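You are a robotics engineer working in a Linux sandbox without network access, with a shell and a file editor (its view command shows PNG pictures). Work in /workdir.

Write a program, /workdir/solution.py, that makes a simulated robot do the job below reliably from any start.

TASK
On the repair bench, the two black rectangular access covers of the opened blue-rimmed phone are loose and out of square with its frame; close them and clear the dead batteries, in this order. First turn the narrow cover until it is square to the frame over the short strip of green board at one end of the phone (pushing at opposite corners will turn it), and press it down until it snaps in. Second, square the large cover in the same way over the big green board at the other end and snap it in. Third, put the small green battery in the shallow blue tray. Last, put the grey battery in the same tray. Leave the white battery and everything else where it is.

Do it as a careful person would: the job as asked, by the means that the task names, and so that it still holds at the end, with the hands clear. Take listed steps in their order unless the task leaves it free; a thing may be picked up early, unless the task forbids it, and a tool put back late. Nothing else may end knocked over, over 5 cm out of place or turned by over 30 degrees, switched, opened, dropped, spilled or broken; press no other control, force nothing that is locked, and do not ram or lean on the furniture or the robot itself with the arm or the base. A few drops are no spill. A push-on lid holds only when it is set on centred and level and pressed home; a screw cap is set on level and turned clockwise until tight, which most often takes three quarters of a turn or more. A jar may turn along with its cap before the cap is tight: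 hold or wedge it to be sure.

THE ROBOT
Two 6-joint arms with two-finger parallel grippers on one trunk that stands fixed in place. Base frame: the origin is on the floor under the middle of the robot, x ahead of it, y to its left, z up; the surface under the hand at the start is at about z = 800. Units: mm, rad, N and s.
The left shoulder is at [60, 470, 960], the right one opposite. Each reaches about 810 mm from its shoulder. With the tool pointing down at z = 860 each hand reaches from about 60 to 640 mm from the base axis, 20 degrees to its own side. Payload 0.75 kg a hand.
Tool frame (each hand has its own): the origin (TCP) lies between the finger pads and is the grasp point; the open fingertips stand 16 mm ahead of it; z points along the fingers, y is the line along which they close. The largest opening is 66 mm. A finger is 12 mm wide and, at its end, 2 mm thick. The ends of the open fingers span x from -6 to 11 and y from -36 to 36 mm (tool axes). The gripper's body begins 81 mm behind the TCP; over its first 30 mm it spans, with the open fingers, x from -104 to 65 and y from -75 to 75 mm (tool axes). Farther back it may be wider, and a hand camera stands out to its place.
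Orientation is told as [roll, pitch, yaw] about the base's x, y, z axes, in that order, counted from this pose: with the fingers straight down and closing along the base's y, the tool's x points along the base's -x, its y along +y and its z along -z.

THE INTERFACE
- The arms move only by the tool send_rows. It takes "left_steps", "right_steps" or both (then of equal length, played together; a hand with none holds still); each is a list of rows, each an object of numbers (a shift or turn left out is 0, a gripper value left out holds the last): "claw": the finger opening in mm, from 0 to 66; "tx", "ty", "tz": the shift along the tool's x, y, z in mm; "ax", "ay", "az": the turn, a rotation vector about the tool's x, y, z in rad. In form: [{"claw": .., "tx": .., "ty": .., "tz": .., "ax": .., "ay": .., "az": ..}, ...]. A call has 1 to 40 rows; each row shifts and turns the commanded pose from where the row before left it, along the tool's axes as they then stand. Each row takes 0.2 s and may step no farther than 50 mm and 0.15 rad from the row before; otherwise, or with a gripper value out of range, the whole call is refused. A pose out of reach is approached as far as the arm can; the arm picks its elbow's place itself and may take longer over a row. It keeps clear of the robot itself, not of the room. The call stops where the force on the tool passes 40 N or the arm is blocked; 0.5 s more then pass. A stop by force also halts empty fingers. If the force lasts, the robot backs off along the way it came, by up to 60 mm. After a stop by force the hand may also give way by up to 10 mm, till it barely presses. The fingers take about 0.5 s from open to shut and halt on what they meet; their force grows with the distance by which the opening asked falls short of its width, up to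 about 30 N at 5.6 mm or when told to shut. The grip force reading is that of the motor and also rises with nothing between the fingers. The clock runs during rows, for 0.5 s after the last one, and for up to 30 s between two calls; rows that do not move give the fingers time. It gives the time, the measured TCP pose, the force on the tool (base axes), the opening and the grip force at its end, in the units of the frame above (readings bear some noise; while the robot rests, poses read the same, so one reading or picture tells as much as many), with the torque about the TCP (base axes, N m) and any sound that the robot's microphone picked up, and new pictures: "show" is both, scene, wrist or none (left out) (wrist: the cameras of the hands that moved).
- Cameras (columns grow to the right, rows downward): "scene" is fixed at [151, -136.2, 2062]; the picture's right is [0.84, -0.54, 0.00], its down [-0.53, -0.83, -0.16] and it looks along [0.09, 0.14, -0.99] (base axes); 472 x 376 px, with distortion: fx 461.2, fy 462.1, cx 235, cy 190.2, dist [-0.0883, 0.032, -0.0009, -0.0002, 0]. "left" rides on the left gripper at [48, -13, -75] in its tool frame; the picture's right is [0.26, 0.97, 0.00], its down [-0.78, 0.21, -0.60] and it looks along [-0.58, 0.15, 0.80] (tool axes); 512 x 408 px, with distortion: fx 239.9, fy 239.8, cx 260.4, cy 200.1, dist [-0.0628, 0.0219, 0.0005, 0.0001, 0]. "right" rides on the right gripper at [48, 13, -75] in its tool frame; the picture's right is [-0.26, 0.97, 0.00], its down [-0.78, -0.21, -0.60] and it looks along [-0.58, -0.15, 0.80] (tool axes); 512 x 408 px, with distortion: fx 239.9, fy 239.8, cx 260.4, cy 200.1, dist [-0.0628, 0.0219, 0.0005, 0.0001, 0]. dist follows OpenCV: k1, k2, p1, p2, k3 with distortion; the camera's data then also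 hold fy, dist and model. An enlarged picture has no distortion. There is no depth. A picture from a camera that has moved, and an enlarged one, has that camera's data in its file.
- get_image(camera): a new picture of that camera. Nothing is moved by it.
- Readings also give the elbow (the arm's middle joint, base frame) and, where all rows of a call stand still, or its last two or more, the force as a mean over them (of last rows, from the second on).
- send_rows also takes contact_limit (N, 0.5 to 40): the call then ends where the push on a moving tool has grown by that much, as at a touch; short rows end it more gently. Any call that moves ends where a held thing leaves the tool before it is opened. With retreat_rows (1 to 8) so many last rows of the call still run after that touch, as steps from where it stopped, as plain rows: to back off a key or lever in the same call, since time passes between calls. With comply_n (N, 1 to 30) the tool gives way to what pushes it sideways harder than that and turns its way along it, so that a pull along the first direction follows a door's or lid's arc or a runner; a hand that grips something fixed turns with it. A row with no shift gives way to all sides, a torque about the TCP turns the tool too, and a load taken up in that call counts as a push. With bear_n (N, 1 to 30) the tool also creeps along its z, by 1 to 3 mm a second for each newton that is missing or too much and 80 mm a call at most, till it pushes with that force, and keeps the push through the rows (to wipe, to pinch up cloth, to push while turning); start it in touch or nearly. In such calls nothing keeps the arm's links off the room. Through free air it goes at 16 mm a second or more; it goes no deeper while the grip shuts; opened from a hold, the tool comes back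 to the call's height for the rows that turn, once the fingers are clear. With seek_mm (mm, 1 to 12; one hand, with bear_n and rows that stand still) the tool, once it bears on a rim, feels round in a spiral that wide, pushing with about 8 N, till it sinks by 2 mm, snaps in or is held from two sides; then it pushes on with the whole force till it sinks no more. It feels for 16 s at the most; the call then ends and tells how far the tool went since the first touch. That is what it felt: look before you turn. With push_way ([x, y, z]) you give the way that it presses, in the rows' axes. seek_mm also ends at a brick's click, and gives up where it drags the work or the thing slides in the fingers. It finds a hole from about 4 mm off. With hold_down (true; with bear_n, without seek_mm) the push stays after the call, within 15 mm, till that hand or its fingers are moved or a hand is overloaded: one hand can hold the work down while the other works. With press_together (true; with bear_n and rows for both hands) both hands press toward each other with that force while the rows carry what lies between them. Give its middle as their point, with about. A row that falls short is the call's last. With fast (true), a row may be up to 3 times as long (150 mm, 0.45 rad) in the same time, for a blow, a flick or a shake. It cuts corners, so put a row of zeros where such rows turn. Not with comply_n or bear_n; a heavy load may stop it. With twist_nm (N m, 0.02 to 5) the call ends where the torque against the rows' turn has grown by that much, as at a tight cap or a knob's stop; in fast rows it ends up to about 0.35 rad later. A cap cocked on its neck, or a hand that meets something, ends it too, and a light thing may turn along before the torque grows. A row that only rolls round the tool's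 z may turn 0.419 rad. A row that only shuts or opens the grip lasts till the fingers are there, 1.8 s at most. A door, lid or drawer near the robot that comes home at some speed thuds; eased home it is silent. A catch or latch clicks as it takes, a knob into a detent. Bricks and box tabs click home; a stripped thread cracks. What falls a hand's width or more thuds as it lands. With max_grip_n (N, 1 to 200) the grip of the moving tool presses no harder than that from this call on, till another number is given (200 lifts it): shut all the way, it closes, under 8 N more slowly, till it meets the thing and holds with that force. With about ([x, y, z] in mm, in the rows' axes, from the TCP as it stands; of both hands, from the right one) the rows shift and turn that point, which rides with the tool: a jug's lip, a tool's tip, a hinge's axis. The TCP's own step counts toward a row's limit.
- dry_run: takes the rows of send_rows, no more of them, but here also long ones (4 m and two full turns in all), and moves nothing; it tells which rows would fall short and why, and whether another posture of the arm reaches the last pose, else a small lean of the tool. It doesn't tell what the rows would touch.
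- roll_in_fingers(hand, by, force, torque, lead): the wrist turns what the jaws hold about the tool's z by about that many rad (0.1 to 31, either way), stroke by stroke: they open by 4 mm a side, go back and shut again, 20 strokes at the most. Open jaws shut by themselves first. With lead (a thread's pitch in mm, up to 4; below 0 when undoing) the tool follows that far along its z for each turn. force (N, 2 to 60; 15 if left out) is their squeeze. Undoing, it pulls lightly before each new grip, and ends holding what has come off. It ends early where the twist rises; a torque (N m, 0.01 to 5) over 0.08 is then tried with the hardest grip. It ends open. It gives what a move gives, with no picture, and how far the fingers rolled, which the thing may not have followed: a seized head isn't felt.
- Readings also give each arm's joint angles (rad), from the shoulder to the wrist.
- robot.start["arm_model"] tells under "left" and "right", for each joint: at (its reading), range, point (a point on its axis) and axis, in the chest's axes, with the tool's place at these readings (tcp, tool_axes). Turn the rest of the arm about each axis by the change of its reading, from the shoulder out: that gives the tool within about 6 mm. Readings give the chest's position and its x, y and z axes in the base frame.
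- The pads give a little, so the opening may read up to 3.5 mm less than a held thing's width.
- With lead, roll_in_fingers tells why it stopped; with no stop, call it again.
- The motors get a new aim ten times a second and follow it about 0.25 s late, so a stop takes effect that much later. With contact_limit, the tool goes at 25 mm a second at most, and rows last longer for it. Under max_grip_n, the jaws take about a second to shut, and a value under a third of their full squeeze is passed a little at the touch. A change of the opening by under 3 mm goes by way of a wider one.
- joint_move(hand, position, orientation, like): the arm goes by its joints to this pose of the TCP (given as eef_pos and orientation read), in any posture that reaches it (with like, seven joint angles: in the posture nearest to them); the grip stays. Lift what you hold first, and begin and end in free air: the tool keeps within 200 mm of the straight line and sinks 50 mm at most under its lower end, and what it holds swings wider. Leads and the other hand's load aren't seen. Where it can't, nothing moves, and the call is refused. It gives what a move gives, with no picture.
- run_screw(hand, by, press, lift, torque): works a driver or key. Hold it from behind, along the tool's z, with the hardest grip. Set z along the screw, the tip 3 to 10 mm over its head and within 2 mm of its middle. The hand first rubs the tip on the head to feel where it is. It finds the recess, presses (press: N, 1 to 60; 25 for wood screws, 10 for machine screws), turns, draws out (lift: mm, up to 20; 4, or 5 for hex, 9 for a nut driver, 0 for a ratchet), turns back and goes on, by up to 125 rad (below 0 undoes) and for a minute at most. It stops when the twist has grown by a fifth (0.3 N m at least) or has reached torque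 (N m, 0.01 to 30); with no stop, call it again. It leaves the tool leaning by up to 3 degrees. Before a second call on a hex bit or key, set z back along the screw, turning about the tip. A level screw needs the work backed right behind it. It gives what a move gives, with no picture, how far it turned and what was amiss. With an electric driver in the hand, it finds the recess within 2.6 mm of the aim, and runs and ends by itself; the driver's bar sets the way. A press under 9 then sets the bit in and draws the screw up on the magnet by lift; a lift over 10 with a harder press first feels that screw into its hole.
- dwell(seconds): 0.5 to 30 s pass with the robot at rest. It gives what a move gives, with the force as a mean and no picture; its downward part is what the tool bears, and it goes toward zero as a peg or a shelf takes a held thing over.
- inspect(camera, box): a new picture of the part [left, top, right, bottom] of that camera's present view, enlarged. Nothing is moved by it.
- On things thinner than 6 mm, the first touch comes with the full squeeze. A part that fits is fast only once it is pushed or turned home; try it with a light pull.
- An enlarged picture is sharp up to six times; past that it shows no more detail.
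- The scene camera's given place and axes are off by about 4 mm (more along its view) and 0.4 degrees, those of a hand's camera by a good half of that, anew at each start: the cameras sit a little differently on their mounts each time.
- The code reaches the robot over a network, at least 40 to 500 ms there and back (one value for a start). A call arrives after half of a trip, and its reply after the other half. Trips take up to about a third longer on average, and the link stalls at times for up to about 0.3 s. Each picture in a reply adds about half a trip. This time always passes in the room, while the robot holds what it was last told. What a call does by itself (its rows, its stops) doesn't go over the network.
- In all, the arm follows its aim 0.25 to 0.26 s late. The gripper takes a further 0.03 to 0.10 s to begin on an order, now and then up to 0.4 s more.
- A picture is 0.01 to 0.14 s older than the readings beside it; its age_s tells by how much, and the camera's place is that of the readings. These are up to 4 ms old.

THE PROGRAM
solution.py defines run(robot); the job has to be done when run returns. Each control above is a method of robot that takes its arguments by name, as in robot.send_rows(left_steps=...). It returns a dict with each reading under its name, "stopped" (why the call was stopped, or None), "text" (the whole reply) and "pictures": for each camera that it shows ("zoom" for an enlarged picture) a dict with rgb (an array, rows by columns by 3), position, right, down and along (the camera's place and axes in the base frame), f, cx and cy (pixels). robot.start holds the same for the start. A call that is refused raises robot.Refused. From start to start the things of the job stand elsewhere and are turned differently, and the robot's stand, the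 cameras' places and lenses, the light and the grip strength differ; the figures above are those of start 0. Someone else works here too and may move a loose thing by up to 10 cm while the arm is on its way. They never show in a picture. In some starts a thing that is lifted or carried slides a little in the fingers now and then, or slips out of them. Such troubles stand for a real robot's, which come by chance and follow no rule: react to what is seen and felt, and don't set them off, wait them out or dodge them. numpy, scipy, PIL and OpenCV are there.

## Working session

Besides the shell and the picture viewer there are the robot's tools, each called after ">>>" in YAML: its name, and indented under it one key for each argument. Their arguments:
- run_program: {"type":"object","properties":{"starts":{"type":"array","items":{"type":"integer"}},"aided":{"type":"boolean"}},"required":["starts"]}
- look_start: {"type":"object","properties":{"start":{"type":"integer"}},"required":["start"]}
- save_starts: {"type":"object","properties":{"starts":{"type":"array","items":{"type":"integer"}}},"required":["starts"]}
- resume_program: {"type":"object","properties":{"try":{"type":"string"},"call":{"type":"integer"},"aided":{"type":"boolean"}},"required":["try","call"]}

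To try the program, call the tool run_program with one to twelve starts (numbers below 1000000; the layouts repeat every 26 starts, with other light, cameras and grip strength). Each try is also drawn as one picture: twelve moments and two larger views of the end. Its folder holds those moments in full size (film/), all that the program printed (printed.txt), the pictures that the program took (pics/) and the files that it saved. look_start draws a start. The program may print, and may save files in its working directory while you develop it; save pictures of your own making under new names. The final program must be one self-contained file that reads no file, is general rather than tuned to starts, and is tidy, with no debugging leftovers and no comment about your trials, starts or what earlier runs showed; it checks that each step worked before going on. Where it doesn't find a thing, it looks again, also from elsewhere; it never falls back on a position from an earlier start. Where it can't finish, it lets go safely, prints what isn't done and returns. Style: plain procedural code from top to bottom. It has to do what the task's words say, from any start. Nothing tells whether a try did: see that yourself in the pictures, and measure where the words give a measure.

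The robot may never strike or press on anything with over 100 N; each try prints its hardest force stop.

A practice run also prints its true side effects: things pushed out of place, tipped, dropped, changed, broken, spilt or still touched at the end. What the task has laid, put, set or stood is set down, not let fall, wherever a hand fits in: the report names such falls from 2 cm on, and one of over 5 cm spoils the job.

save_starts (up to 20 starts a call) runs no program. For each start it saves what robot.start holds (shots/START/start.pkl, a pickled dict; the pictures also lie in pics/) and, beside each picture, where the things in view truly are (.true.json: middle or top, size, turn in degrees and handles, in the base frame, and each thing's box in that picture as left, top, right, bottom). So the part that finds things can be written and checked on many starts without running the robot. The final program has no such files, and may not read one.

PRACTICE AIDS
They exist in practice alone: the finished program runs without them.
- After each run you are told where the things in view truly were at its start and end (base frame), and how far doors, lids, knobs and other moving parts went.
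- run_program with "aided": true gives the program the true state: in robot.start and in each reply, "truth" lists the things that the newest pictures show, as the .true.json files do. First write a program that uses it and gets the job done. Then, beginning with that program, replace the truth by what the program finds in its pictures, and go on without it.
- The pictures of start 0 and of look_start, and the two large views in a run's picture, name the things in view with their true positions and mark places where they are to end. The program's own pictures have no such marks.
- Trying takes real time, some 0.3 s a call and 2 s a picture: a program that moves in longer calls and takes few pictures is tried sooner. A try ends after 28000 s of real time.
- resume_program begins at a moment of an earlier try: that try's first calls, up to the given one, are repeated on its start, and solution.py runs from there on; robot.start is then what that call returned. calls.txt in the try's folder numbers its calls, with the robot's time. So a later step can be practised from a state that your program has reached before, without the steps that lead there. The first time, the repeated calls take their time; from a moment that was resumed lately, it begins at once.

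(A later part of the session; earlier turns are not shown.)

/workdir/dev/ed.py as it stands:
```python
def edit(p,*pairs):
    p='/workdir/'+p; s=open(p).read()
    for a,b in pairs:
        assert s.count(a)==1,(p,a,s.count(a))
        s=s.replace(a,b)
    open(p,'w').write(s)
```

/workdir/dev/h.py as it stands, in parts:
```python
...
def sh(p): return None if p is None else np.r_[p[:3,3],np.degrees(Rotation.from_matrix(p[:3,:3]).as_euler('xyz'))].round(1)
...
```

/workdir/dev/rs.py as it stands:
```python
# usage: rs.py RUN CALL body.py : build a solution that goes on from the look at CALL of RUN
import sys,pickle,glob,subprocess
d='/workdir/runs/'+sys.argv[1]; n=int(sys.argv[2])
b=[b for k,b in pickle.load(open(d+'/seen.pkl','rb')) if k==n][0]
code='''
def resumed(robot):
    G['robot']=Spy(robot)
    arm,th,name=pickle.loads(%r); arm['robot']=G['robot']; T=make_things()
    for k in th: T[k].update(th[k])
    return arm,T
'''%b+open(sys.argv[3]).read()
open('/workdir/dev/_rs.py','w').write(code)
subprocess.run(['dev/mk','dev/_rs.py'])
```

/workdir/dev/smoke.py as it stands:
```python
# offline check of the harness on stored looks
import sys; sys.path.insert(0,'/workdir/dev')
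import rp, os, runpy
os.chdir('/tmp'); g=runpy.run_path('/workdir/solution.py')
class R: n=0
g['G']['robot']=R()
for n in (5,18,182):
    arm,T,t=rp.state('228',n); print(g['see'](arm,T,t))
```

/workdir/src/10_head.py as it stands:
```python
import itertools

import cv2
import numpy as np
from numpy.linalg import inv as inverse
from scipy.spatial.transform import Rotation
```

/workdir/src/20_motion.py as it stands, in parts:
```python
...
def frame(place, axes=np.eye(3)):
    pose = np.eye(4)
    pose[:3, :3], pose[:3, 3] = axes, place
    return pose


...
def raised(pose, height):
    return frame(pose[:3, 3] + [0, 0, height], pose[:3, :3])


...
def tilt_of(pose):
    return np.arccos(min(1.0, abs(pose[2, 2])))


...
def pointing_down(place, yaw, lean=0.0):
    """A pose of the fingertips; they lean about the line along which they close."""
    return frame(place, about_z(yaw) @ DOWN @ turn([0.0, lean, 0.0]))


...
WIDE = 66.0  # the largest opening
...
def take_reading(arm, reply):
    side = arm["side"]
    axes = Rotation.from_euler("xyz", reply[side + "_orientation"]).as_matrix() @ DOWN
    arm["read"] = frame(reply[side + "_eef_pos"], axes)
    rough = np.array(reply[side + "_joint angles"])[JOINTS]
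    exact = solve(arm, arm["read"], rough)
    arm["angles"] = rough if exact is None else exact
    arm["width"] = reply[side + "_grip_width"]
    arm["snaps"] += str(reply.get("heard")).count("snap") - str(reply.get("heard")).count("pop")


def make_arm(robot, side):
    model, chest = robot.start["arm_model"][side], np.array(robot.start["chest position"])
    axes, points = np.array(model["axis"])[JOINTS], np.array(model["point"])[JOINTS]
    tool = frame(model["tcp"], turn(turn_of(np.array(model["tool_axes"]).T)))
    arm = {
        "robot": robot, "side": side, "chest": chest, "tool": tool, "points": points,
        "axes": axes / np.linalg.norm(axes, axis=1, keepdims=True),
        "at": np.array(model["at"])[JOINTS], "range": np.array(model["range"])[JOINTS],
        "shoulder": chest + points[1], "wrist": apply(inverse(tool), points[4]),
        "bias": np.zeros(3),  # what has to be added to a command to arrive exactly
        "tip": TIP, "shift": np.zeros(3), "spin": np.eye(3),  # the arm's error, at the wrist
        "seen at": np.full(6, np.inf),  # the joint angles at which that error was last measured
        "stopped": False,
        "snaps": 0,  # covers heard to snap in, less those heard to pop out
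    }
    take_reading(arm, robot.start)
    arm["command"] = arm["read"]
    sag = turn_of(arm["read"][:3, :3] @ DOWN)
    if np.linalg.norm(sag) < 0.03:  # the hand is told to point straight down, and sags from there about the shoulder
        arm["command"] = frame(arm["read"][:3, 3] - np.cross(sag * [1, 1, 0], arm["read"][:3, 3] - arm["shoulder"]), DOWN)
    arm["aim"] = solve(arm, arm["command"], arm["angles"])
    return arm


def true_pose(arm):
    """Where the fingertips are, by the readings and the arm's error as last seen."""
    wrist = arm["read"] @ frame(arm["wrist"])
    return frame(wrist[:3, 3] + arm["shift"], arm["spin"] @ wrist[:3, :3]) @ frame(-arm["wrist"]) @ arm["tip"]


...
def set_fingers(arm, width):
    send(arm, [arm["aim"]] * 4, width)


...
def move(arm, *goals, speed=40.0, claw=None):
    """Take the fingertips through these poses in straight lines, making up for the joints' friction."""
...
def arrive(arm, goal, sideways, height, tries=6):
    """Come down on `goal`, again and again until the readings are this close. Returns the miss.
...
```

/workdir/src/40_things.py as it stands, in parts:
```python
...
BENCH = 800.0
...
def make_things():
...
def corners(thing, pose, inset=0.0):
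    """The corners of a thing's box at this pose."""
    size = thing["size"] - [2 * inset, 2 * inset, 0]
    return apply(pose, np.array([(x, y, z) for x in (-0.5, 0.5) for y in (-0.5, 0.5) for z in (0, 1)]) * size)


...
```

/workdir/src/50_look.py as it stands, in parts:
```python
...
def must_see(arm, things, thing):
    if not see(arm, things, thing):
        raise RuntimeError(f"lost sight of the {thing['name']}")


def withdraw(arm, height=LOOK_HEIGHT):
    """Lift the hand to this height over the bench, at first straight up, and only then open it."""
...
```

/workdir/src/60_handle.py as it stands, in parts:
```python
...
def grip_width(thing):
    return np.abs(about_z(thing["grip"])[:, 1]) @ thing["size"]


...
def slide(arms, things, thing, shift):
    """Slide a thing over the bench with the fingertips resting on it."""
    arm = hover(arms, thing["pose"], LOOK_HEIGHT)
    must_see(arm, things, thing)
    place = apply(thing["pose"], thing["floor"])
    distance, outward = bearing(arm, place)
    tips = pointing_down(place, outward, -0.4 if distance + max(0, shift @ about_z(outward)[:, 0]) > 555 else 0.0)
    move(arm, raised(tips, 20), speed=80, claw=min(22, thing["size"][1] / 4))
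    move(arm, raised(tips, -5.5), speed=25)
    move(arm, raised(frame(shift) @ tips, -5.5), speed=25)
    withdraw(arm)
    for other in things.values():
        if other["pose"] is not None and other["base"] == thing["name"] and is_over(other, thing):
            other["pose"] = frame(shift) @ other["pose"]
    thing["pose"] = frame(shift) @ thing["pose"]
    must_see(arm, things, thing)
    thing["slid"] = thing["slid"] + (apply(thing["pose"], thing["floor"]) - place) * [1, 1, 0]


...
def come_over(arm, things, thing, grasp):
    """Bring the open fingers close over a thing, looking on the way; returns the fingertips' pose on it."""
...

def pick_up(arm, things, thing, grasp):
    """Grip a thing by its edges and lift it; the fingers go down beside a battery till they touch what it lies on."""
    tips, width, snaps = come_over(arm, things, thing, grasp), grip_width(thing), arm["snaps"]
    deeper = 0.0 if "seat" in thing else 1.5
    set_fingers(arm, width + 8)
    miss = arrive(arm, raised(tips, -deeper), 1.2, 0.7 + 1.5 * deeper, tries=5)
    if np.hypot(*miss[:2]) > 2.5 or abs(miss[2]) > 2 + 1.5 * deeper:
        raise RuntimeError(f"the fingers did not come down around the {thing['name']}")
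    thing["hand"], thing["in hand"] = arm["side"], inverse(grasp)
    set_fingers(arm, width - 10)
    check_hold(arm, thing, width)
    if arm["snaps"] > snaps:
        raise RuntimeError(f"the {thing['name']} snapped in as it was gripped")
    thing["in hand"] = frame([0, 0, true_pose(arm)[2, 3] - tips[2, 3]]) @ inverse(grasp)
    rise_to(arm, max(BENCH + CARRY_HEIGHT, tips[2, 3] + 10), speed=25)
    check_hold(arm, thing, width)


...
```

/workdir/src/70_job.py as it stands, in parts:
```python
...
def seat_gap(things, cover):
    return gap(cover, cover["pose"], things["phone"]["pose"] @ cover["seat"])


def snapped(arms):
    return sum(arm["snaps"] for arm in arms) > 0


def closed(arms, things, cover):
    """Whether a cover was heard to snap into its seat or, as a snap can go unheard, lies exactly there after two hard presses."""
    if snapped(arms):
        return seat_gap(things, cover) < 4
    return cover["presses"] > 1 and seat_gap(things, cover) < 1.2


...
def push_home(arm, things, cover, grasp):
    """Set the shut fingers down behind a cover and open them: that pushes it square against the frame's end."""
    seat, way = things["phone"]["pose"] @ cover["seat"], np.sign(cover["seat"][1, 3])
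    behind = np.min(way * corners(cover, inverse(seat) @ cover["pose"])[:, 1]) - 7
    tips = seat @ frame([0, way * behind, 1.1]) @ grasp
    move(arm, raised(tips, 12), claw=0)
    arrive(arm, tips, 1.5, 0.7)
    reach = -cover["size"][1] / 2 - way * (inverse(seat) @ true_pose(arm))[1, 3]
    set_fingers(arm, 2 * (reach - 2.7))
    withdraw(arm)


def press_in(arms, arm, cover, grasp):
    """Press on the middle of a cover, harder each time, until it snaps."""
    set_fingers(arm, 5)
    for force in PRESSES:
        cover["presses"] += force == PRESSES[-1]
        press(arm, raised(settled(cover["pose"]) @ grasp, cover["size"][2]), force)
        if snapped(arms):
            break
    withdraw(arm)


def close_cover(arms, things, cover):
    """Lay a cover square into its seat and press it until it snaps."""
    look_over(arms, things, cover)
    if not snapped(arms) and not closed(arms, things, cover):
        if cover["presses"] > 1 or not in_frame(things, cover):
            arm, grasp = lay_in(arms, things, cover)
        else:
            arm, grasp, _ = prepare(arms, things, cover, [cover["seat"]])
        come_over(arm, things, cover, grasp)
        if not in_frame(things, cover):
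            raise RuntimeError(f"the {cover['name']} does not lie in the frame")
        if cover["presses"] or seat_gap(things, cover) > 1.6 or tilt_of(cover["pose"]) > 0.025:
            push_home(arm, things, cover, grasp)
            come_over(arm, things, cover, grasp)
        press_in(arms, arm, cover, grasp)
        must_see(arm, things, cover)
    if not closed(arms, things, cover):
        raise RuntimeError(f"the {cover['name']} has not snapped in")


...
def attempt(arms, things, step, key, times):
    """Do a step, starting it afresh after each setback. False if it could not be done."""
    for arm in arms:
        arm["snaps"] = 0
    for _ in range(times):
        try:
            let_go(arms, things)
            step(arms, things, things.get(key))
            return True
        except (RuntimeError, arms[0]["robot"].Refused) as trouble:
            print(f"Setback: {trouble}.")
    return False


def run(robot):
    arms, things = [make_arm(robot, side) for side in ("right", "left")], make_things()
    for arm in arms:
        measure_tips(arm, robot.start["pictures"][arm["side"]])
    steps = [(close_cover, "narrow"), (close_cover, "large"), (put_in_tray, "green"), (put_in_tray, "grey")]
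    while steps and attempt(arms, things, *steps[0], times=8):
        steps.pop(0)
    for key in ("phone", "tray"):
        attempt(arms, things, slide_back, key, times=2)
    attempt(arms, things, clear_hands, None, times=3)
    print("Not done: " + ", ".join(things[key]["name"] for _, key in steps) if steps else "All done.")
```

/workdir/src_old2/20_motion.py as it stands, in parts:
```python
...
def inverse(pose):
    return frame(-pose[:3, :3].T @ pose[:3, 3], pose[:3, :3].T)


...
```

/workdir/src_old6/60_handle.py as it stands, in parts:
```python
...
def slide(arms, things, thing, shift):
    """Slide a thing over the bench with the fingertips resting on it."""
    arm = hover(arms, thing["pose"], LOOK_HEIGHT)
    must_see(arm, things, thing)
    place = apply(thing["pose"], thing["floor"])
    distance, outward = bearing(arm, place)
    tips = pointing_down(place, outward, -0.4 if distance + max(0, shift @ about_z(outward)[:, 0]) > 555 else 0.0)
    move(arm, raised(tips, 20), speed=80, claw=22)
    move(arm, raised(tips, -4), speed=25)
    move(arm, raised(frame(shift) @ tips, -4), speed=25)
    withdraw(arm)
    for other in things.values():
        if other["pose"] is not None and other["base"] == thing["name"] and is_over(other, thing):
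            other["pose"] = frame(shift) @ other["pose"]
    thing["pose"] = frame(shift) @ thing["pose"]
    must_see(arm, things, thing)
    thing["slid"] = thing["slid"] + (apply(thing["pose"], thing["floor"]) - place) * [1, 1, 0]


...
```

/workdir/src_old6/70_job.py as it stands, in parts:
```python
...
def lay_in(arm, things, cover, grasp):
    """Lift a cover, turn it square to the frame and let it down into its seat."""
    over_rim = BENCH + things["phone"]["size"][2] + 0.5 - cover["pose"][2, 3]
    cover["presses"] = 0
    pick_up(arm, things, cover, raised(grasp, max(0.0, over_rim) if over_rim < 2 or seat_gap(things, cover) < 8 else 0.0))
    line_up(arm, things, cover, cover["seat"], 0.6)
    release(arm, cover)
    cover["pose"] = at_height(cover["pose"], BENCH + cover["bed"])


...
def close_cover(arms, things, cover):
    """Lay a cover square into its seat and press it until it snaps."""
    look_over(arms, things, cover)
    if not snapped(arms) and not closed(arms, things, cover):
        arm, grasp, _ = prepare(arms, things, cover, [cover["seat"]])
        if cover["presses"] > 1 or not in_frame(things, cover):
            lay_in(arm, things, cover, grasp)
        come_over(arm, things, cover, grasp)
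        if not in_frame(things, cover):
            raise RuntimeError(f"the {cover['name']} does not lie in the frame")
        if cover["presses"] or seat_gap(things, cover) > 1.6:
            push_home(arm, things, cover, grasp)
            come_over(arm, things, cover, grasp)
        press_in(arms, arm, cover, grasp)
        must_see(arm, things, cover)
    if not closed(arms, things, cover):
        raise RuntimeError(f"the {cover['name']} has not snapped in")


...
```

```bash
cd /workdir && W=170 dev/lg 413
```

```text
== large cover 2 t 267.7
 4 r z860.7 phone 1.00/0.65/0.16 large 0.94/1/0.00 rel [1.5 -1.3 0 1.4] base [464.8 -144 -81.7]
slide large cover [-11.87 -1.73 0 ]
 6 r z859.1 phone 1.00/0.84/0.15 large 0.94/1/0.00 rel [1.5 -1.5 0 1.3] base [465 -144.1 -81.7]
 move off 8 [1.5 4.5 9.4] z802
 move off 9 [2.5 3.4 9.6] z802
 move off 10 [-3.2 6.2 1.7] z829
 12 r z862.1 phone 0.97/0.32/0.25 large 0.98/1/0.00 rel [0.4 0.4 0 2 ] base [460.7 -140.6 -82.6]
slide large cover [-11.9 -1.54 0 ]
 14 r z861.5 phone 0.98/0.64/0.12 large 0.96/1/0.00 rel [0 -0.8 0 1.7] base [460.1 -144.4 -81.9]
 move off 16 [1.6 4.1 8.5] z802
 move off 17 [3.2 2.4 9.3] z802
 move off 18 [-3.7 5.9 1.6] z829
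 20 r z861.4 phone 0.99/0.36/0.25 large 0.96/1/0.00 rel [0.4 0.3 0 1.9] base [454.7 -141.3 -83 ]
plan right [0 6.9 0 ] [47.2 0 ] [553 552]
 22 r z854.6 phone 0.99/0.63/0.07 large 0.99/1/0.00 rel [0.6 -0.4 1.2 1 -3.2 1.8] base [459.7 -141.6 -82.3]
 24 r z825.0 phone 0.99/0.54/0.07 large 1.00/1/0.00 rel [0.6 -0.4 1.7 1.1 -3.4 1.8] base [460.1 -142 -82.5]
 arrive x2 b [0.9 -1.4 -0.4] [-0.3 -0.1 0.1] z810.6 [0.4 0.6 0.7]
 width 48.0 58.0
!! SETBACK 28 the large cover is not in the fingers
== large cover 31 t 331.4
 33 r z861.0 phone 1.00/0.67/0.15 large 0.93/1/0.00 rel [-0 -0.4 0 1.7] base [453.3 -144.5 -82.3]
plan right [0 0 0] [47.2 0 ] [560 560]
 35 r z848.0 phone 1.00/0.61/0.07 large 0.99/1/0.00 rel [0.4 -0.5 1.9 0.8 -3.1 1.8] base [459.3 -142.8 -82.5]
 37 r z820.9 phone 0.99/0.52/0.06 large 1.00/1/0.00 rel [0.4 -0.5 2.2 0.8 -3.1 1.8] base [459.5 -142.6 -82.6]
 push home 37
 arrive x3 b [0.9 -1 -0.7] [0.8 -0.1 0.3] z805.2 [0.2 0.3 0 ]
 46 r z852.4 phone 0.99/0.59/0.06 large 0.99/1/0.00 rel [0.5 -0.4 2.2 1.1 -3.2 1.7] base [463.6 -142.2 -82.4]
 48 r z821.7 phone 1.00/0.52/0.06 large 0.99/1/0.00 rel [0.5 -0.4 2.2 0.9 -3.2 1.6] base [463.5 -142.2 -82.5]
 press 6 49
 press 12 50
 press 20 51
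 55 r z861.3 phone 1.00/0.60/0.07 large 1.00/1/0.00 rel [0.5 -0.4 1.8 0.7 -3.7 1.9] base [462.3 -142.4 -82.3]
!! SETBACK 55 the large cover has not snapped in
== large cover 55 t 393.0
 57 r z861.0 phone 1.00/0.68/0.14 large 0.93/1/0.00 rel [-0.1 -0.1 0 1.6] base [455.9 -144.4 -82.3]
plan right [0 0 0] [47.2 0 ] [561 561]
 59 r z850.7 phone 1.00/0.62/0.06 large 1.00/1/0.00 rel [0.4 -0.4 2 0.6 -3 1.8] base [462.2 -142.7 -82.4]
 61 r z821.5 phone 1.00/0.53/0.06 large 0.99/1/0.00 rel [0.4 -0.4 2.2 0.6 -3.2 1.7] base [462.4 -142.4 -82.6]
 push home 61
 arrive x2 b [0.3 -0.8 -1 ] [0.4 -0.7 -0.1] z805.2 [-0.1 0.1 0.2]
 69 r z852.1 phone 0.99/0.59/0.09 large 1.00/1/0.00 rel [0.6 -0.2 2.2 0.9 -3.3 1.5] base [465.6 -141.4 -82.3]
 71 r z821.2 phone 1.00/0.54/0.06 large 0.99/1/0.00 rel [0.5 -0.2 2.2 0.7 -3.2 1.4] base [465.4 -141.6 -82.5]
 press 6 72
 press 12 73
 press 20 74
 78 r z860.3 phone 1.00/0.61/0.09 large 0.99/1/0.00 rel [0.5 -0.4 1.8 0.9 -3.8 1.8] base [465.2 -141.9 -82.2]
!! SETBACK 78 the large cover has not snapped in
== large cover 78 t 453.0
 80 r z861.7 phone 1.00/0.66/0.13 large 0.94/1/0.00 rel [-0.1 -0.1 0 1.7] base [458.5 -143.9 -82.3]
slide large cover [-11.89 -1.61 0 ]
 82 r z860.9 phone 1.00/0.70/0.12 large 0.92/1/0.00 rel [-0 -0.3 0 1.7] base [458.7 -144.2 -82.3]
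 move off 84 [2.5 1.5 9 ] z802
 move off 85 [2.9 1.3 9.5] z802
 88 r z863.1 phone 0.96/0.33/0.25 large 0.98/1/0.00 rel [0.4 0.4 0 2.1] base [457.1 -140.5 -83.2]
slide large cover [-11.92 -1.42 0 ]
 90 r z861.8 phone 1.00/0.63/0.17 large 0.94/1/0.00 rel [0 -0.6 0 1.7] base [455.7 -143.2 -82.2]
 move off 92 [1.7 0.8 6.3] z802
 move off 93 [2.2 1.5 6.7] z802
 96 r z864.6 phone 1.00/0.38/0.06 large 0.94/1/0.00 rel [0.4 -0.1 0 2.1] base [447.3 -139.2 -82.5]
plan right [0 0 0] [47.2 0 ] [558 558]
 98 r z850.4 phone 0.98/0.59/0.06 large 0.99/1/0.00 rel [0.3 -0.5 2.1 0.8 -2.7 1.9] base [452.6 -142.1 -82.7]
 100 r z825.3 phone 1.00/0.54/0.06 large 1.00/1/0.00 rel [0.4 -0.4 2 0.8 -3 1.8] base [452.8 -141.6 -82.8]
 arrive x1 b [0.1 -0.6 -1.2] [0.7 -0.6 0.6] z810.0 [0.2 0.3 0.6]
 width 47.9 58.0
!! SETBACK 103 the large cover is not in the fingers
```

```bash
cd /workdir && cp src_old6/70_job.py src/70_job.py && sed -n '116,122p;170,176p' runs/042_start413/calls.txt | cut -c1-80; cat > dev/b1.py <<'E'
def show(arm,T,cover): print(sh(inverse(T['phone']['pose']@cover['seat'])@cover['pose']),'phone',sh(T['phone']['pose']),'snaps',arm['snaps'],'w',arm['width'])
def clamp(arm,things,cover,grasp,extra):
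    seat, way = things["phone"]["pose"] @ cover["seat"], np.sign(cover["seat"][1, 3])
    behind = np.min(way * corners(cover, inverse(seat) @ cover["pose"])[:, 1])
    end = things["phone"]["size"][1] / 2 - abs(cover["seat"][1, 3])
    tips = seat @ frame([0, way * (behind + end) / 2, 0.6]) @ grasp
    set_fingers(arm, end - behind + 10)
    print(arrive(arm, tips, 1.0, 0.9))
    set_fingers(arm, end + cover["size"][1] / 2 - extra); print('w',arm['width'],G['robot'].last['right_grip_force'],G['robot'].last.get('heard'))
    set_fingers(arm, end - behind + 10)
    withdraw(arm)
def run(robot):
    arm,T=resumed(robot); cover=T['large']; arm['snaps']=0
    must_see(arm,T,cover); show(arm,T,cover)
    grasp=pointing_down([0,0,0.5],0.0)
    for k in range(3):
        clamp(arm,T,cover,grasp,3+2*k); come_over(arm,T,cover,grasp); show(arm,T,cover)
        if tilt_of(cover['pose'])<0.02: break
    if not arm['snaps']: press_in([arm],arm,cover,grasp); come_over(arm,T,cover,grasp); show(arm,T,cover)
E
python3 dev/rs.py 039_start413 152 dev/b1.py
```

```text
116 263.9 s get_image
117 266.4 s send_rows
118 264.4 s get_image
119 266.3 s send_rows
120 267.7 s send_rows
121 275.2 s send_rows
122 275.5 s get_image
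170 389.8 s send_rows
171 391.4 s send_rows
172 393.0 s send_rows
173 393.3 s get_image
174 401.5 s send_rows
175 401.8 s get_image
176 410.5 s send_rows
```

>>> resume_program:
  try: "039_start413"
  call: 152

```text
start 413: the program ran to its end; ended at 372 s after 15 calls; force stops 0; side effects: none; picture: runs/043_start413/film.png
truly, at the start (base frame, mm): blue opened phone middle [474.0, -135.0, 804.0], turned -77.0 degrees; old green battery middle [381.0, -8.0, 802.0], turned 20.0 degrees; shallow blue tray middle [519.0, 39.0, 806.0], turned 4.0 degrees; worn grey battery middle [492.0, 205.0, 802.0], turned 91.0 degrees; speaker cover middle [426.0, -146.0, 806.0], turned -112.0 degrees; board cover middle [530.0, -139.0, 809.0], turned -12.0 degrees; new white battery middle [650.0, -270.0, 806.0], turned -90.0 degrees; long tweezers middle [689.0, -153.0, 807.0], turned -88.0 degrees; brass precision screwdriver middle [685.0, -129.0, 809.0], turned -94.0 degrees; full glue tube middle [698.0, -205.0, 812.0], turned -90.0 degrees
truly, at the end (base frame, mm): blue opened phone middle [472.0, -139.0, 804.0], turned -77.0 degrees; old green battery middle [381.0, -8.0, 802.0], turned 20.0 degrees; shallow blue tray middle [519.0, 39.0, 806.0], turned 4.0 degrees; worn grey battery middle [492.0, 205.0, 802.0], turned 91.0 degrees; board cover middle [518.0, -128.0, 805.0], turned -76.0 degrees; speaker cover middle [408.0, -154.0, 805.0], turned -76.0 degrees; long tweezers middle [689.0, -153.0, 807.0], turned -88.0 degrees; brass precision screwdriver middle [685.0, -129.0, 809.0], turned -94.0 degrees; new white battery middle [650.0, -270.0, 806.0], turned -90.0 degrees; full glue tube middle [698.0, -205.0, 812.0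], turned -90.0 degrees; work board middle [715.0, -100.0, 802.0], turned -90.0 degrees; blue back cover middle [695.0, 50.0, 805.0], turned -93.0 degrees; orange opening pick middle [799.0, -157.0, 804.0], turned -70.0 degrees; replacement display middle [690.0, -365.0, 801.0], turned -90.0 degrees; rubber band middle [810.0, -105.0, 805.0]; rubber band middle [810.0, -40.0, 805.0]
[-0.2 -0.1 -0.   0.  -0.   0.1] phone [ 474.1 -140.3  800.     0.     0.   -81.5] snaps 0 w 65.6
[0.17 0.18 0.01]
w 59.5 4.6 pop
[-0.6  0.4 -0.  -0.  -0.   0.3] phone [ 474.4 -141.3  800.     0.     0.   -81.4] snaps -1 w 66.0
```

```bash
cd /workdir && python3 - <<'E'
s=open('dev/b1.py').read()
s=s.replace("    for k in range(3):\n","""    push_home(arm,T,cover,grasp); come_over(arm,T,cover,grasp); show(arm,T,cover)
    if tilt_of(cover['pose'])>0.02: press_in([arm],arm,cover,grasp); come_over(arm,T,cover,grasp); show(arm,T,cover)
    for k in range(3):
        if arm['snaps']>0: break
""").replace("if not arm['snaps']:","if arm['snaps']<1:")
open('dev/b1.py','w').write(s)
E
python3 dev/rs.py 039_start413 118 dev/b1.py
```

```text
(no output)
```

>>> resume_program:
  try: "039_start413"
  call: 118

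```text
start 413: the program ran to its end; ended at 300 s after 19 calls; force stops 0; side effects: none; picture: runs/044_start413/film.png
truly, at the start (base frame, mm): blue opened phone middle [474.0, -135.0, 804.0], turned -77.0 degrees; old green battery middle [381.0, -8.0, 802.0], turned 20.0 degrees; shallow blue tray middle [519.0, 39.0, 806.0], turned 4.0 degrees; worn grey battery middle [492.0, 205.0, 802.0], turned 91.0 degrees; speaker cover middle [426.0, -146.0, 806.0], turned -112.0 degrees; board cover middle [530.0, -139.0, 809.0], turned -12.0 degrees; new white battery middle [650.0, -270.0, 806.0], turned -90.0 degrees; long tweezers middle [689.0, -153.0, 807.0], turned -88.0 degrees; brass precision screwdriver middle [685.0, -129.0, 809.0], turned -94.0 degrees; full glue tube middle [698.0, -205.0, 812.0], turned -90.0 degrees
truly, at the end (base frame, mm): blue opened phone middle [470.0, -139.0, 804.0], turned -77.0 degrees; old green battery middle [381.0, -8.0, 802.0], turned 20.0 degrees; shallow blue tray middle [519.0, 39.0, 806.0], turned 4.0 degrees; worn grey battery middle [492.0, 205.0, 802.0], turned 91.0 degrees; board cover middle [516.0, -128.0, 805.0], turned -77.0 degrees; speaker cover middle [406.0, -154.0, 805.0], turned -77.0 degrees; long tweezers middle [689.0, -153.0, 807.0], turned -88.0 degrees; brass precision screwdriver middle [685.0, -129.0, 809.0], turned -94.0 degrees; new white battery middle [650.0, -270.0, 806.0], turned -90.0 degrees; full glue tube middle [698.0, -205.0, 812.0], turned -90.0 degrees; work board middle [715.0, -100.0, 802.0], turned -90.0 degrees; blue back cover middle [695.0, 50.0, 805.0], turned -93.0 degrees; orange opening pick middle [799.0, -157.0, 804.0], turned -70.0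 degrees; replacement display middle [690.0, -365.0, 801.0], turned -90.0 degrees; rubber band middle [810.0, -105.0, 805.0]; screw dish middle [795.0, -260.0, 810.0], turned -90.0 degrees
[ 2.1 -1.6  2.1  0.8 -3.4  1.2] phone [ 471.  -141.8  800.     0.     0.   -81.8] snaps 0 w 65.8
[ 2.2  0.3  2.3  0.9 -3.4  0.1] phone [ 472.9 -141.8  800.     0.     0.   -81.7] snaps 0 w 65.8
[-0.4 -0.1 -0.  -0.  -0.   0.2] phone [ 472.6 -141.4  800.     0.     0.   -81.7] snaps 1 w 65.7
```

```bash
cd /workdir && python3 - <<'E'
s=open('dev/b1.py').read()
s=s.replace("    push_home(arm,T,cover,grasp); come_over(arm,T,cover,grasp); show(arm,T,cover)\n","""    slide([arm],T,cover,-12*T['phone']['pose'][:3,1]); come_over(arm,T,cover,grasp); show(arm,T,cover)
""")
open('dev/b1.py','w').write(s)
E
python3 dev/rs.py 039_start413 118 dev/b1.py
```

```text
(no output)
```

>>> resume_program:
  try: "039_start413"
  call: 118

```text
start 413: the program ran to its end; ended at 371 s after 48 calls; force stops 0; side effects: none; picture: runs/045_start413/film.png
truly, at the start (base frame, mm): blue opened phone middle [474.0, -135.0, 804.0], turned -77.0 degrees; old green battery middle [381.0, -8.0, 802.0], turned 20.0 degrees; shallow blue tray middle [519.0, 39.0, 806.0], turned 4.0 degrees; worn grey battery middle [492.0, 205.0, 802.0], turned 91.0 degrees; speaker cover middle [426.0, -146.0, 806.0], turned -112.0 degrees; board cover middle [530.0, -139.0, 809.0], turned -12.0 degrees; new white battery middle [650.0, -270.0, 806.0], turned -90.0 degrees; long tweezers middle [689.0, -153.0, 807.0], turned -88.0 degrees; brass precision screwdriver middle [685.0, -129.0, 809.0], turned -94.0 degrees; full glue tube middle [698.0, -205.0, 812.0], turned -90.0 degrees
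truly, at the end (base frame, mm): blue opened phone middle [460.0, -140.0, 804.0], turned -77.0 degrees; old green battery middle [381.0, -8.0, 802.0], turned 20.0 degrees; shallow blue tray middle [519.0, 39.0, 806.0], turned 4.0 degrees; worn grey battery middle [492.0, 205.0, 802.0], turned 91.0 degrees; board cover middle [506.0, -129.0, 805.0], turned -77.0 degrees; speaker cover middle [395.0, -155.0, 805.0], turned -77.0 degrees; long tweezers middle [689.0, -153.0, 807.0], turned -88.0 degrees; brass precision screwdriver middle [685.0, -129.0, 809.0], turned -94.0 degrees; new white battery middle [650.0, -270.0, 806.0], turned -90.0 degrees; full glue tube middle [698.0, -205.0, 812.0], turned -90.0 degrees; work board middle [715.0, -100.0, 802.0], turned -90.0 degrees; blue back cover middle [695.0, 50.0, 805.0], turned -93.0 degrees; orange opening pick middle [799.0, -157.0, 804.0], turned -70.0 degrees; replacement display middle [690.0, -365.0, 801.0], turned -90.0 degrees; rubber band middle [810.0, -105.0, 805.0]; screw dish middle [795.0, -260.0, 810.0], turned -90.0 degrees
[ 2.1 -1.6  2.1  0.8 -3.4  1.2] phone [ 471.  -141.8  800.     0.     0.   -81.8] snaps 0 w 65.8
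[ 1.3 -3.7  2.   1.1 -4.1  2.2] phone [ 466.  -142.5  800.     0.     0.   -82.1] snaps 0 w 65.8
[ 0.5 -4.4  1.9  0.9 -4.2  2. ] phone [ 465.5 -143.2  800.     0.     0.   -82.1] snaps 0 w 65.5
[-0.1   0.35 -0.19]
w 59.0 4.5 None
[ 0.2 -0.4  0.  -0.  -0.  -0. ] phone [ 462.3 -142.4  800.     0.    -0.   -82. ] snaps 0 w 65.9
[-0.5 -0.1 -0.  -0.  -0.   0.1] phone [ 462.2 -142.3  800.     0.     0.   -82. ] snaps 1 w 65.6
```

```bash
cd /workdir && python3 - <<'E'
import sys; sys.path.insert(0,'dev'); from ed import edit
edit('src/10_head.py',('import itertools\n','import itertools\nimport re\n'))
edit('src/20_motion.py',
('''    arm["snaps"] += str(reply.get("heard")).count("snap") - str(reply.get("heard")).count("pop")
''','''    arm["sounds"].extend(re.findall("snap|pop", str(reply.get("heard"))))


def snapped(arm):
    """Whether a cover was heard to snap in, and not to pop out again."""
    return arm["sounds"][-1:] == ["snap"]
'''),
('def make_arm(robot, side):','def make_arm(robot, side, sounds):'),
('''        "snaps": 0,  # covers heard to snap in, less those heard to pop out
''','''        "sounds": sounds,  # of the covers, during the present step; both arms add to the same list
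'''))
edit('src/60_handle.py',
('''def pick_up(arm, things, thing, grasp):
    """Grip a thing by its edges and lift it; the fingers go down beside a battery till they touch what it lies on."""
    tips, width, snaps = come_over(arm, things, thing, grasp), grip_width(thing), arm["snaps"]
    deeper = 0.0 if "seat" in thing else 1.5
''','''def pick_up(arm, things, thing, grasp, lowest=BENCH):
    """Grip a thing by its edges, no lower than `lowest`, and lift it.

    Beside a battery the fingers go down till they touch what it lies on.
    """
    tips, width = come_over(arm, things, thing, grasp), grip_width(thing)
    tips, grasp = (raised(pose, max(0.0, lowest - thing["pose"][2, 3])) for pose in (tips, grasp))
    deeper = 0.0 if "seat" in thing else 1.5
'''),
('    if arm["snaps"] > snaps:\n','    if snapped(arm):\n'),
('claw=min(22, thing["size"][1] / 4))','claw=22)'))
edit('src/70_job.py',
('''def snapped(arms):
    return sum(arm["snaps"] for arm in arms) > 0


''',''),
('''    if snapped(arms):
        return seat_gap''','''    if snapped(arms[0]):
        return seat_gap'''),
('''    over_rim = BENCH + things["phone"]["size"][2] + 0.5 - cover["pose"][2, 3]
    cover["presses"] = 0
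    pick_up(arm, things, cover, raised(grasp, max(0.0, over_rim) if over_rim < 2 or seat_gap(things, cover) < 8 else 0.0))
''','''    rim, cover["presses"] = BENCH + things["phone"]["size"][2] + 0.5, 0
    pick_up(arm, things, cover, grasp, rim if cover["pose"][2, 3] > rim - 2 or seat_gap(things, cover) < 8 else BENCH)
'''),
('''    """Set the shut fingers down behind a cover and open them: that pushes it square against the frame's end."""
    seat, way = things["phone"]["pose"] @ cover["seat"], np.sign(cover["seat"][1, 3])
    behind = np.min(way * corners(cover, inverse(seat) @ cover["pose"])[:, 1]) - 7
    tips = seat @ frame([0, way * behind, 1.1]) @ grasp
    move(arm, raised(tips, 12), claw=0)
    arrive(arm, tips, 1.5, 0.7)
    reach = -cover["size"][1] / 2 - way * (inverse(seat) @ true_pose(arm))[1, 3]
    set_fingers(arm, 2 * (reach - 2.7))
    withdraw(arm)
''','''    """Push a cover square against the end of the frame.

    If the fingers span both, they clamp the two together; if not, they are set down shut behind the cover and opened.
    """
    seat, way, half = things["phone"]["pose"] @ cover["seat"], np.sign(cover["seat"][1, 3]), cover["size"][1] / 2
    within = inverse(seat) @ cover["pose"]
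    edge, end = way * within[1, 3] - half, things["phone"]["size"][1] / 2 - abs(cover["seat"][1, 3])
    clamp = end - edge < WIDE - 2.5
    place = (edge + end) / 2 if clamp else np.min(way * corners(cover, within)[:, 1]) - 7
    tips, opening = seat @ frame([0, way * place, 1.0]) @ grasp, end - edge + 10 if clamp else 0
    move(arm, raised(tips, 12), claw=opening)
    arrive(arm, tips, 1.0, 0.8)
    if clamp:
        set_fingers(arm, end + half - 4)
        set_fingers(arm, opening)
    else:
        set_fingers(arm, 2 * (-half - way * (inverse(seat) @ true_pose(arm))[1, 3] - 2.7))
    withdraw(arm)
'''),
('def press_in(arms, arm, cover, grasp):','def press_in(arm, cover, grasp):'),
('''        if snapped(arms):
            break''','''        if snapped(arm):
            break'''),
('    if not snapped(arms) and not closed','    if not snapped(arms[0]) and not closed'),
('press_in(arms, arm, cover, grasp)\n        must','press_in(arm, cover, grasp)\n        must'),
('''        if cover["presses"] or seat_gap(things, cover) > 1.6:
''','''        if cover["presses"] or seat_gap(things, cover) > 1.6 or tilt_of(cover["pose"]) > 0.025:
'''),
('''    for arm in arms:
        arm["snaps"] = 0
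''','''    arms[0]["sounds"].clear()
'''),
('''    arms, things = [make_arm(robot, side) for side in ("right", "left")], make_things()
''','''    sounds, things = [], make_things()
    arms = [make_arm(robot, side, sounds) for side in ("right", "left")]
'''))
E
grep -n '"snaps"\|snapped(arms)' src/*.py; sed -n '/^def close_cover/,/^def slide_back/p' src/70_job.py; dev/mk dev/none.py && python3 dev/smoke.py
```

```text
def close_cover(arms, things, cover):
    """Lay a cover square into its seat and press it until it snaps."""
    look_over(arms, things, cover)
    if not snapped(arms[0]) and not closed(arms, things, cover):
        arm, grasp, _ = prepare(arms, things, cover, [cover["seat"]])
        if cover["presses"] > 1 or not in_frame(things, cover):
            lay_in(arm, things, cover, grasp)
        come_over(arm, things, cover, grasp)
        if not in_frame(things, cover):
            raise RuntimeError(f"the {cover['name']} does not lie in the frame")
        if cover["presses"] or seat_gap(things, cover) > 1.6 or tilt_of(cover["pose"]) > 0.025:
            push_home(arm, things, cover, grasp)
            come_over(arm, things, cover, grasp)
        press_in(arm, cover, grasp)
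        must_see(arm, things, cover)
    if not closed(arms, things, cover):
        raise RuntimeError(f"the {cover['name']} has not snapped in")


def slide_back(arms, things, thing):
True
True
True
```

```bash
cd /workdir && python3 - <<'E'
import sys; sys.path.insert(0,'dev'); from ed import edit
edit('src/70_job.py',
('''        if cover["presses"] or seat_gap(things, cover) > 1.6 or tilt_of(cover["pose"]) > 0.025:
''','''        if not snapped(arm) and (cover["presses"] or seat_gap(things, cover) > 1.6 or tilt_of(cover["pose"]) > 0.025):
'''))
E
dev/mk dev/none.py && python3 dev/smoke.py
```

```text
True
True
True
```

>>> run_program:
  starts: [439,432,415,416,417,418]

```text
start 439: the program ran to its end; ended at 433 s after 183 calls; force stops 0; side effects: none; picture: runs/046_start439/film.png
truly, at the start (base frame, mm): blue opened phone middle [474.0, -135.0, 804.0], turned -77.0 degrees; old green battery middle [381.0, -8.0, 802.0], turned 21.0 degrees; shallow blue tray middle [519.0, 39.0, 806.0], turned 4.0 degrees; worn grey battery middle [492.0, 205.0, 802.0], turned 91.0 degrees; speaker cover middle [426.0, -146.0, 806.0], turned -112.0 degrees; board cover middle [530.0, -139.0, 809.0], turned -12.0 degrees; board brush middle [670.0, 305.0, 807.0], turned -90.0 degrees; long tweezers middle [689.0, -153.0, 807.0], turned -88.0 degrees; new white battery middle [650.0, -270.0, 806.0], turned -90.0 degrees; brass precision screwdriver middle [685.0, -129.0, 809.0], turned -94.0 degrees; full glue tube middle [698.0, -205.0, 812.0], turned -90.0 degrees; blue back cover middle [695.0, 50.0, 805.0], turned -93.0 degrees; work board middle [715.0, -100.0, 802.0], turned -90.0 degrees; red probe lead middle [548.0, 559.0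, 802.0]
truly, at the end (base frame, mm): blue opened phone middle [465.0, -141.0, 804.0], turned -77.0 degrees; old green battery middle [516.0, 74.0, 806.0], turned -87.0 degrees; shallow blue tray middle [520.0, 38.0, 806.0], turned 4.0 degrees; worn grey battery middle [521.0, 16.0, 806.0], turned 94.0 degrees; speaker cover middle [400.0, -155.0, 805.0], turned -77.0 degrees; board cover middle [511.0, -130.0, 805.0], turned -77.0 degrees; new white battery middle [650.0, -270.0, 806.0], turned -90.0 degrees; silver phone middle [690.0, -455.0, 804.0], turned -87.0 degrees; replacement display middle [690.0, -365.0, 801.0], turned -90.0 degrees
truly, parts that move: tool drawer slides from 0 (shut) to 340 (open) mm: 0 at the start, 0 to 0 on the way, 0 at the end
All done.

start 432: the program ran to its end; ended at 386 s after 165 calls; force stops 0; side effects: none; picture: runs/046_start432/film.png
truly, at the start (base frame, mm): blue opened phone middle [312.0, -132.0, 804.0], turned -163.0 degrees; old green battery middle [296.0, 0.0, 802.0], turned -179.0 degrees; shallow blue tray middle [414.0, 70.0, 806.0], turned -5.0 degrees; worn grey battery middle [282.0, 230.0, 802.0], turned -77.0 degrees; speaker cover middle [297.0, -86.0, 806.0], turned 162.0 degrees; board cover middle [312.0, -189.0, 809.0], turned -97.0 degrees; board brush middle [570.0, 305.0, 807.0], turned -90.0 degrees; long tweezers middle [589.0, -153.0, 807.0], turned -88.0 degrees; new white battery middle [550.0, -270.0, 806.0], turned -90.0 degrees; brass precision screwdriver middle [585.0, -129.0, 809.0], turned -94.0 degrees; full glue tube middle [598.0, -205.0, 812.0], turned -90.0 degrees; blue back cover middle [595.0, 50.0, 805.0], turned -93.0 degrees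; work board middle [615.0, -100.0, 802.0], turned -90.0 degrees; iron cord middle [657.0, 203.0, 807.0]; replacement display middle [590.0, -365.0, 801.0], turned -90.0 degrees; red probe lead middle [448.0, 559.0, 802.0]
truly, at the end (base frame, mm): blue opened phone middle [311.0, -133.0, 804.0], turned -163.0 degrees; old green battery middle [417.0, 107.0, 806.0], turned -95.0 degrees; shallow blue tray middle [414.0, 70.0, 806.0], turned -5.0 degrees; worn grey battery middle [411.0, 48.0, 806.0], turned -95.0 degrees; red probe lead middle [448.0, 559.0, 802.0]; black probe lead middle [476.0, 560.0, 802.0]; board cover middle [325.0, -178.0, 805.0], turned -163.0 degrees; silver phone middle [590.0, -455.0, 804.0], turned -87.0 degrees; board brush middle [570.0, 305.0, 807.0], turned -90.0 degrees; new white battery middle [550.0, -270.0, 806.0], turned -90.0 degrees; replacement display middle [590.0, -365.0, 801.0], turned -90.0 degrees; tool drawer middle [387.0, 461.0, 669.0], slid to 0.0 (shut 0.0, open 340.0); blue cleaning cloth middle [594.0, -568.0, 801.0]; multimeter dial middle [652.0, 600.0, 835.0], turned to 0.0 degrees (shut 0.0, open 60.0); full glue tube middle [598.0, -205.0, 812.0], turned -90.0 degrees; red probe middle [691.0, 495.0, 805.0], turned 90.0 degrees
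truly, parts that move: tool drawer slides from 0 (shut) to 340 (open) mm: 0 at the start, 0 to 0 on the way, 0 at the end; multimeter dial turns from 0 (shut) to 60 (open) degrees: 0 at the start, 0 to 0 on the way, 0 at the end; display drawer slides from 0 (shut) to 340 (open) mm: 0 at the start, 0 to 0 on the way, 0 at the end
Setback: the right hand stopped in row 9 (right hand): the held thing left the tool.
Setback: the right hand stopped in row 1 (right hand): the held thing left the tool.
Setback: the right hand stopped in row 7 (right hand): the held thing left the tool.
All done.

start 415: the program ran to its end; ended at 289 s after 151 calls; force stops 0; side effects: none; picture: runs/046_start415/film.png
truly, at the start (base frame, mm): blue opened phone middle [436.0, -137.0, 804.0], turned -117.0 degrees; old green battery middle [330.0, 38.0, 802.0], turned -165.0 degrees; shallow blue tray middle [547.0, 195.0, 806.0], turned -3.0 degrees; worn grey battery middle [386.0, 223.0, 802.0], turned 47.0 degrees; speaker cover middle [392.0, -116.0, 806.0], turned -151.0 degrees; board cover middle [477.0, -176.0, 809.0], turned -51.0 degrees
truly, at the end (base frame, mm): blue opened phone middle [436.0, -137.0, 804.0], turned -117.0 degrees; old green battery middle [526.0, 275.0, 806.0], turned -94.0 degrees; shallow blue tray middle [522.0, 240.0, 806.0], turned -3.0 degrees; worn grey battery middle [520.0, 218.0, 806.0], turned 87.0 degrees; red probe lead middle [548.0, 559.0, 802.0]; black probe lead middle [576.0, 560.0, 802.0]; board cover middle [478.0, -158.0, 805.0], turned -117.0 degrees; speaker cover middle [377.0, -107.0, 805.0], turned -117.0 degrees; new white battery middle [650.0, -270.0, 806.0], turned -90.0 degrees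; silver phone middle [690.0, -455.0, 804.0], turned -87.0 degrees; board brush middle [670.0, 305.0, 807.0], turned -90.0 degrees; replacement display middle [690.0, -365.0, 801.0], turned -90.0 degrees
truly, parts that move: tool drawer slides from 0 (shut) to 340 (open) mm: 0 at the start, 0 to 0 on the way, 0 at the end; soldering station key slides from 0 (shut) to 2 (open) mm: -0 at the start, -0 to -0 on the way, -0 at the end
Setback: lost sight of the green battery.
Setback: the grey battery is not in the fingers.
All done.

start 416: the program ran to its end; ended at 208 s after 114 calls; force stops 0; side effects: none; picture: runs/046_start416/film.png
truly, at the start (base frame, mm): blue opened phone middle [371.0, -143.0, 804.0], turned -90.0 degrees; old green battery middle [284.0, -15.0, 802.0], turned -110.0 degrees; shallow blue tray middle [463.0, 74.0, 806.0], turned -174.0 degrees; worn grey battery middle [320.0, 174.0, 802.0], turned -10.0 degrees; speaker cover middle [322.0, -144.0, 806.0], turned -124.0 degrees; board cover middle [425.0, -159.0, 809.0], turned -24.0 degrees; long tweezers middle [639.0, -203.0, 807.0], turned -88.0 degrees; brass precision screwdriver middle [635.0, -179.0, 809.0], turned -94.0 degrees; new white battery middle [600.0, -320.0, 806.0], turned -90.0 degrees; work board middle [665.0, -150.0, 802.0], turned -90.0 degrees; blue back cover middle [645.0, 0.0, 805.0], turned -93.0 degrees; full glue tube middle [648.0, -255.0, 812.0], turned -90.0 degrees; board brush middle [620.0, 255.0, 807.0], turned -90.0 degrees
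truly, at the end (base frame, mm): blue opened phone middle [369.0, -144.0, 804.0], turned -89.0 degrees; old green battery middle [463.0, 174.0, 806.0], turned -85.0 degrees; shallow blue tray middle [467.0, 138.0, 806.0], turned -175.0 degrees; worn grey battery middle [468.0, 114.0, 806.0], turned 5.0 degrees; red probe lead middle [498.0, 509.0, 802.0]; black probe lead middle [526.0, 510.0, 802.0]; new white battery middle [600.0, -320.0, 806.0], turned -90.0 degrees; speaker cover middle [303.0, -145.0, 805.0], turned -89.0 degrees; board cover middle [416.0, -144.0, 805.0], turned -90.0 degrees; replacement display middle [640.0, -415.0, 801.0], turned -90.0 degrees; silver phone middle [640.0, -505.0, 804.0], turned -87.0 degrees; board brush middle [620.0, 255.0, 807.0], turned -90.0 degrees; full glue tube middle [648.0, -255.0, 812.0], turned -90.0 degrees; long tweezers middle [639.0, -203.0, 807.0], turned -88.0 degrees; blue cleaning cloth middle [644.0, -618.0, 801.0]
truly, parts that move: tool drawer slides from 0 (shut) to 340 (open) mm: 0 at the start, 0 to 0 on the way, 0 at the end
Setback: the tray has moved.
All done.

start 417: the program ran to its end; ended at 262 s after 115 calls; force stops 0; side effects: none; picture: runs/046_start417/film.png
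truly, at the start (base frame, mm): blue opened phone middle [460.0, -101.0, 804.0], turned 18.0 degrees; old green battery middle [345.0, 51.0, 802.0], turned -1.0 degrees; shallow blue tray middle [513.0, 109.0, 806.0], turned -94.0 degrees; worn grey battery middle [356.0, 205.0, 802.0], turned -135.0 degrees; board cover middle [458.0, -44.0, 809.0], turned 84.0 degrees; speaker cover middle [476.0, -147.0, 806.0], turned -16.0 degrees; long tweezers middle [689.0, -153.0, 807.0], turned -88.0 degrees; brass precision screwdriver middle [685.0, -129.0, 809.0], turned -94.0 degrees; new white battery middle [650.0, -270.0, 806.0], turned -90.0 degrees; board brush middle [670.0, 305.0, 807.0], turned -90.0 degrees; work board middle [715.0, -100.0, 802.0], turned -90.0 degrees; full glue tube middle [698.0, -205.0, 812.0], turned -90.0 degrees; blue back cover middle [695.0, 50.0, 805.0], turned -93.0 degrees
truly, at the end (base frame, mm): blue opened phone middle [458.0, -102.0, 804.0], turned 19.0 degrees; old green battery middle [475.0, 109.0, 806.0], turned -4.0 degrees; shallow blue tray middle [513.0, 107.0, 806.0], turned -94.0 degrees; worn grey battery middle [535.0, 105.0, 806.0], turned -94.0 degrees; red probe lead middle [548.0, 559.0, 802.0]; black probe lead middle [576.0, 560.0, 802.0]; speaker cover middle [479.0, -165.0, 805.0], turned 19.0 degrees; tool drawer middle [487.0, 461.0, 669.0], slid to 0.0 (shut 0.0, open 340.0); new white battery middle [650.0, -270.0, 806.0], turned -90.0 degrees; silver phone middle [690.0, -455.0, 804.0], turned -87.0 degrees; board brush middle [670.0, 305.0, 807.0], turned -90.0 degrees; replacement display middle [690.0, -365.0, 801.0], turned -90.0 degrees; board cover middle [443.0, -58.0, 805.0], turned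 19.0 degrees
truly, parts that move: tool drawer slides from 0 (shut) to 340 (open) mm: 0 at the start, 0 to 0 on the way, 0 at the end; display drawer slides from 0 (shut) to 340 (open) mm: 0 at the start, 0 to 0 on the way, 0 at the end
All done.

start 418: the program ran to its end; ended at 236 s after 120 calls; force stops 0; side effects: none; picture: runs/046_start418/film.png
truly, at the start (base frame, mm): blue opened phone middle [435.0, -120.0, 804.0], turned -133.0 degrees; old green battery middle [326.0, 135.0, 802.0], turned -164.0 degrees; shallow blue tray middle [463.0, 123.0, 806.0], turned -82.0 degrees; worn grey battery middle [368.0, 240.0, 802.0], turned -92.0 degrees; speaker cover middle [399.0, -87.0, 806.0], turned -168.0 degrees; board cover middle [464.0, -169.0, 809.0], turned -67.0 degrees; board brush middle [620.0, 305.0, 807.0], turned -90.0 degrees; red probe lead middle [498.0, 559.0, 802.0]; black probe lead middle [526.0, 560.0, 802.0]; long tweezers middle [639.0, -153.0, 807.0], turned -88.0 degrees; brass precision screwdriver middle [635.0, -129.0, 809.0], turned -94.0 degrees
truly, at the end (base frame, mm): blue opened phone middle [433.0, -121.0, 804.0], turned -133.0 degrees; old green battery middle [425.0, 118.0, 806.0], turned -172.0 degrees; shallow blue tray middle [463.0, 123.0, 806.0], turned -82.0 degrees; worn grey battery middle [484.0, 127.0, 806.0], turned -83.0 degrees; board cover middle [468.0, -153.0, 805.0], turned -133.0 degrees; new white battery middle [600.0, -270.0, 806.0], turned -90.0 degrees; silver phone middle [640.0, -455.0, 804.0], turned -87.0 degrees; replacement display middle [640.0, -365.0, 801.0], turned -90.0 degrees; blue cleaning cloth middle [644.0, -568.0, 801.0]; speaker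 cover middle [384.0, -76.0, 805.0], turned -133.0 degrees; full glue tube middle [648.0, -205.0, 812.0], turned -90.0 degrees
truly, parts that move: multimeter dial turns from 0 (shut) to 60 (open) degrees: 0 at the start, 0 to 0 on the way, 0 at the end
Setback: the left hand stopped in row 9 (left hand): the held thing left the tool.
All done.
```

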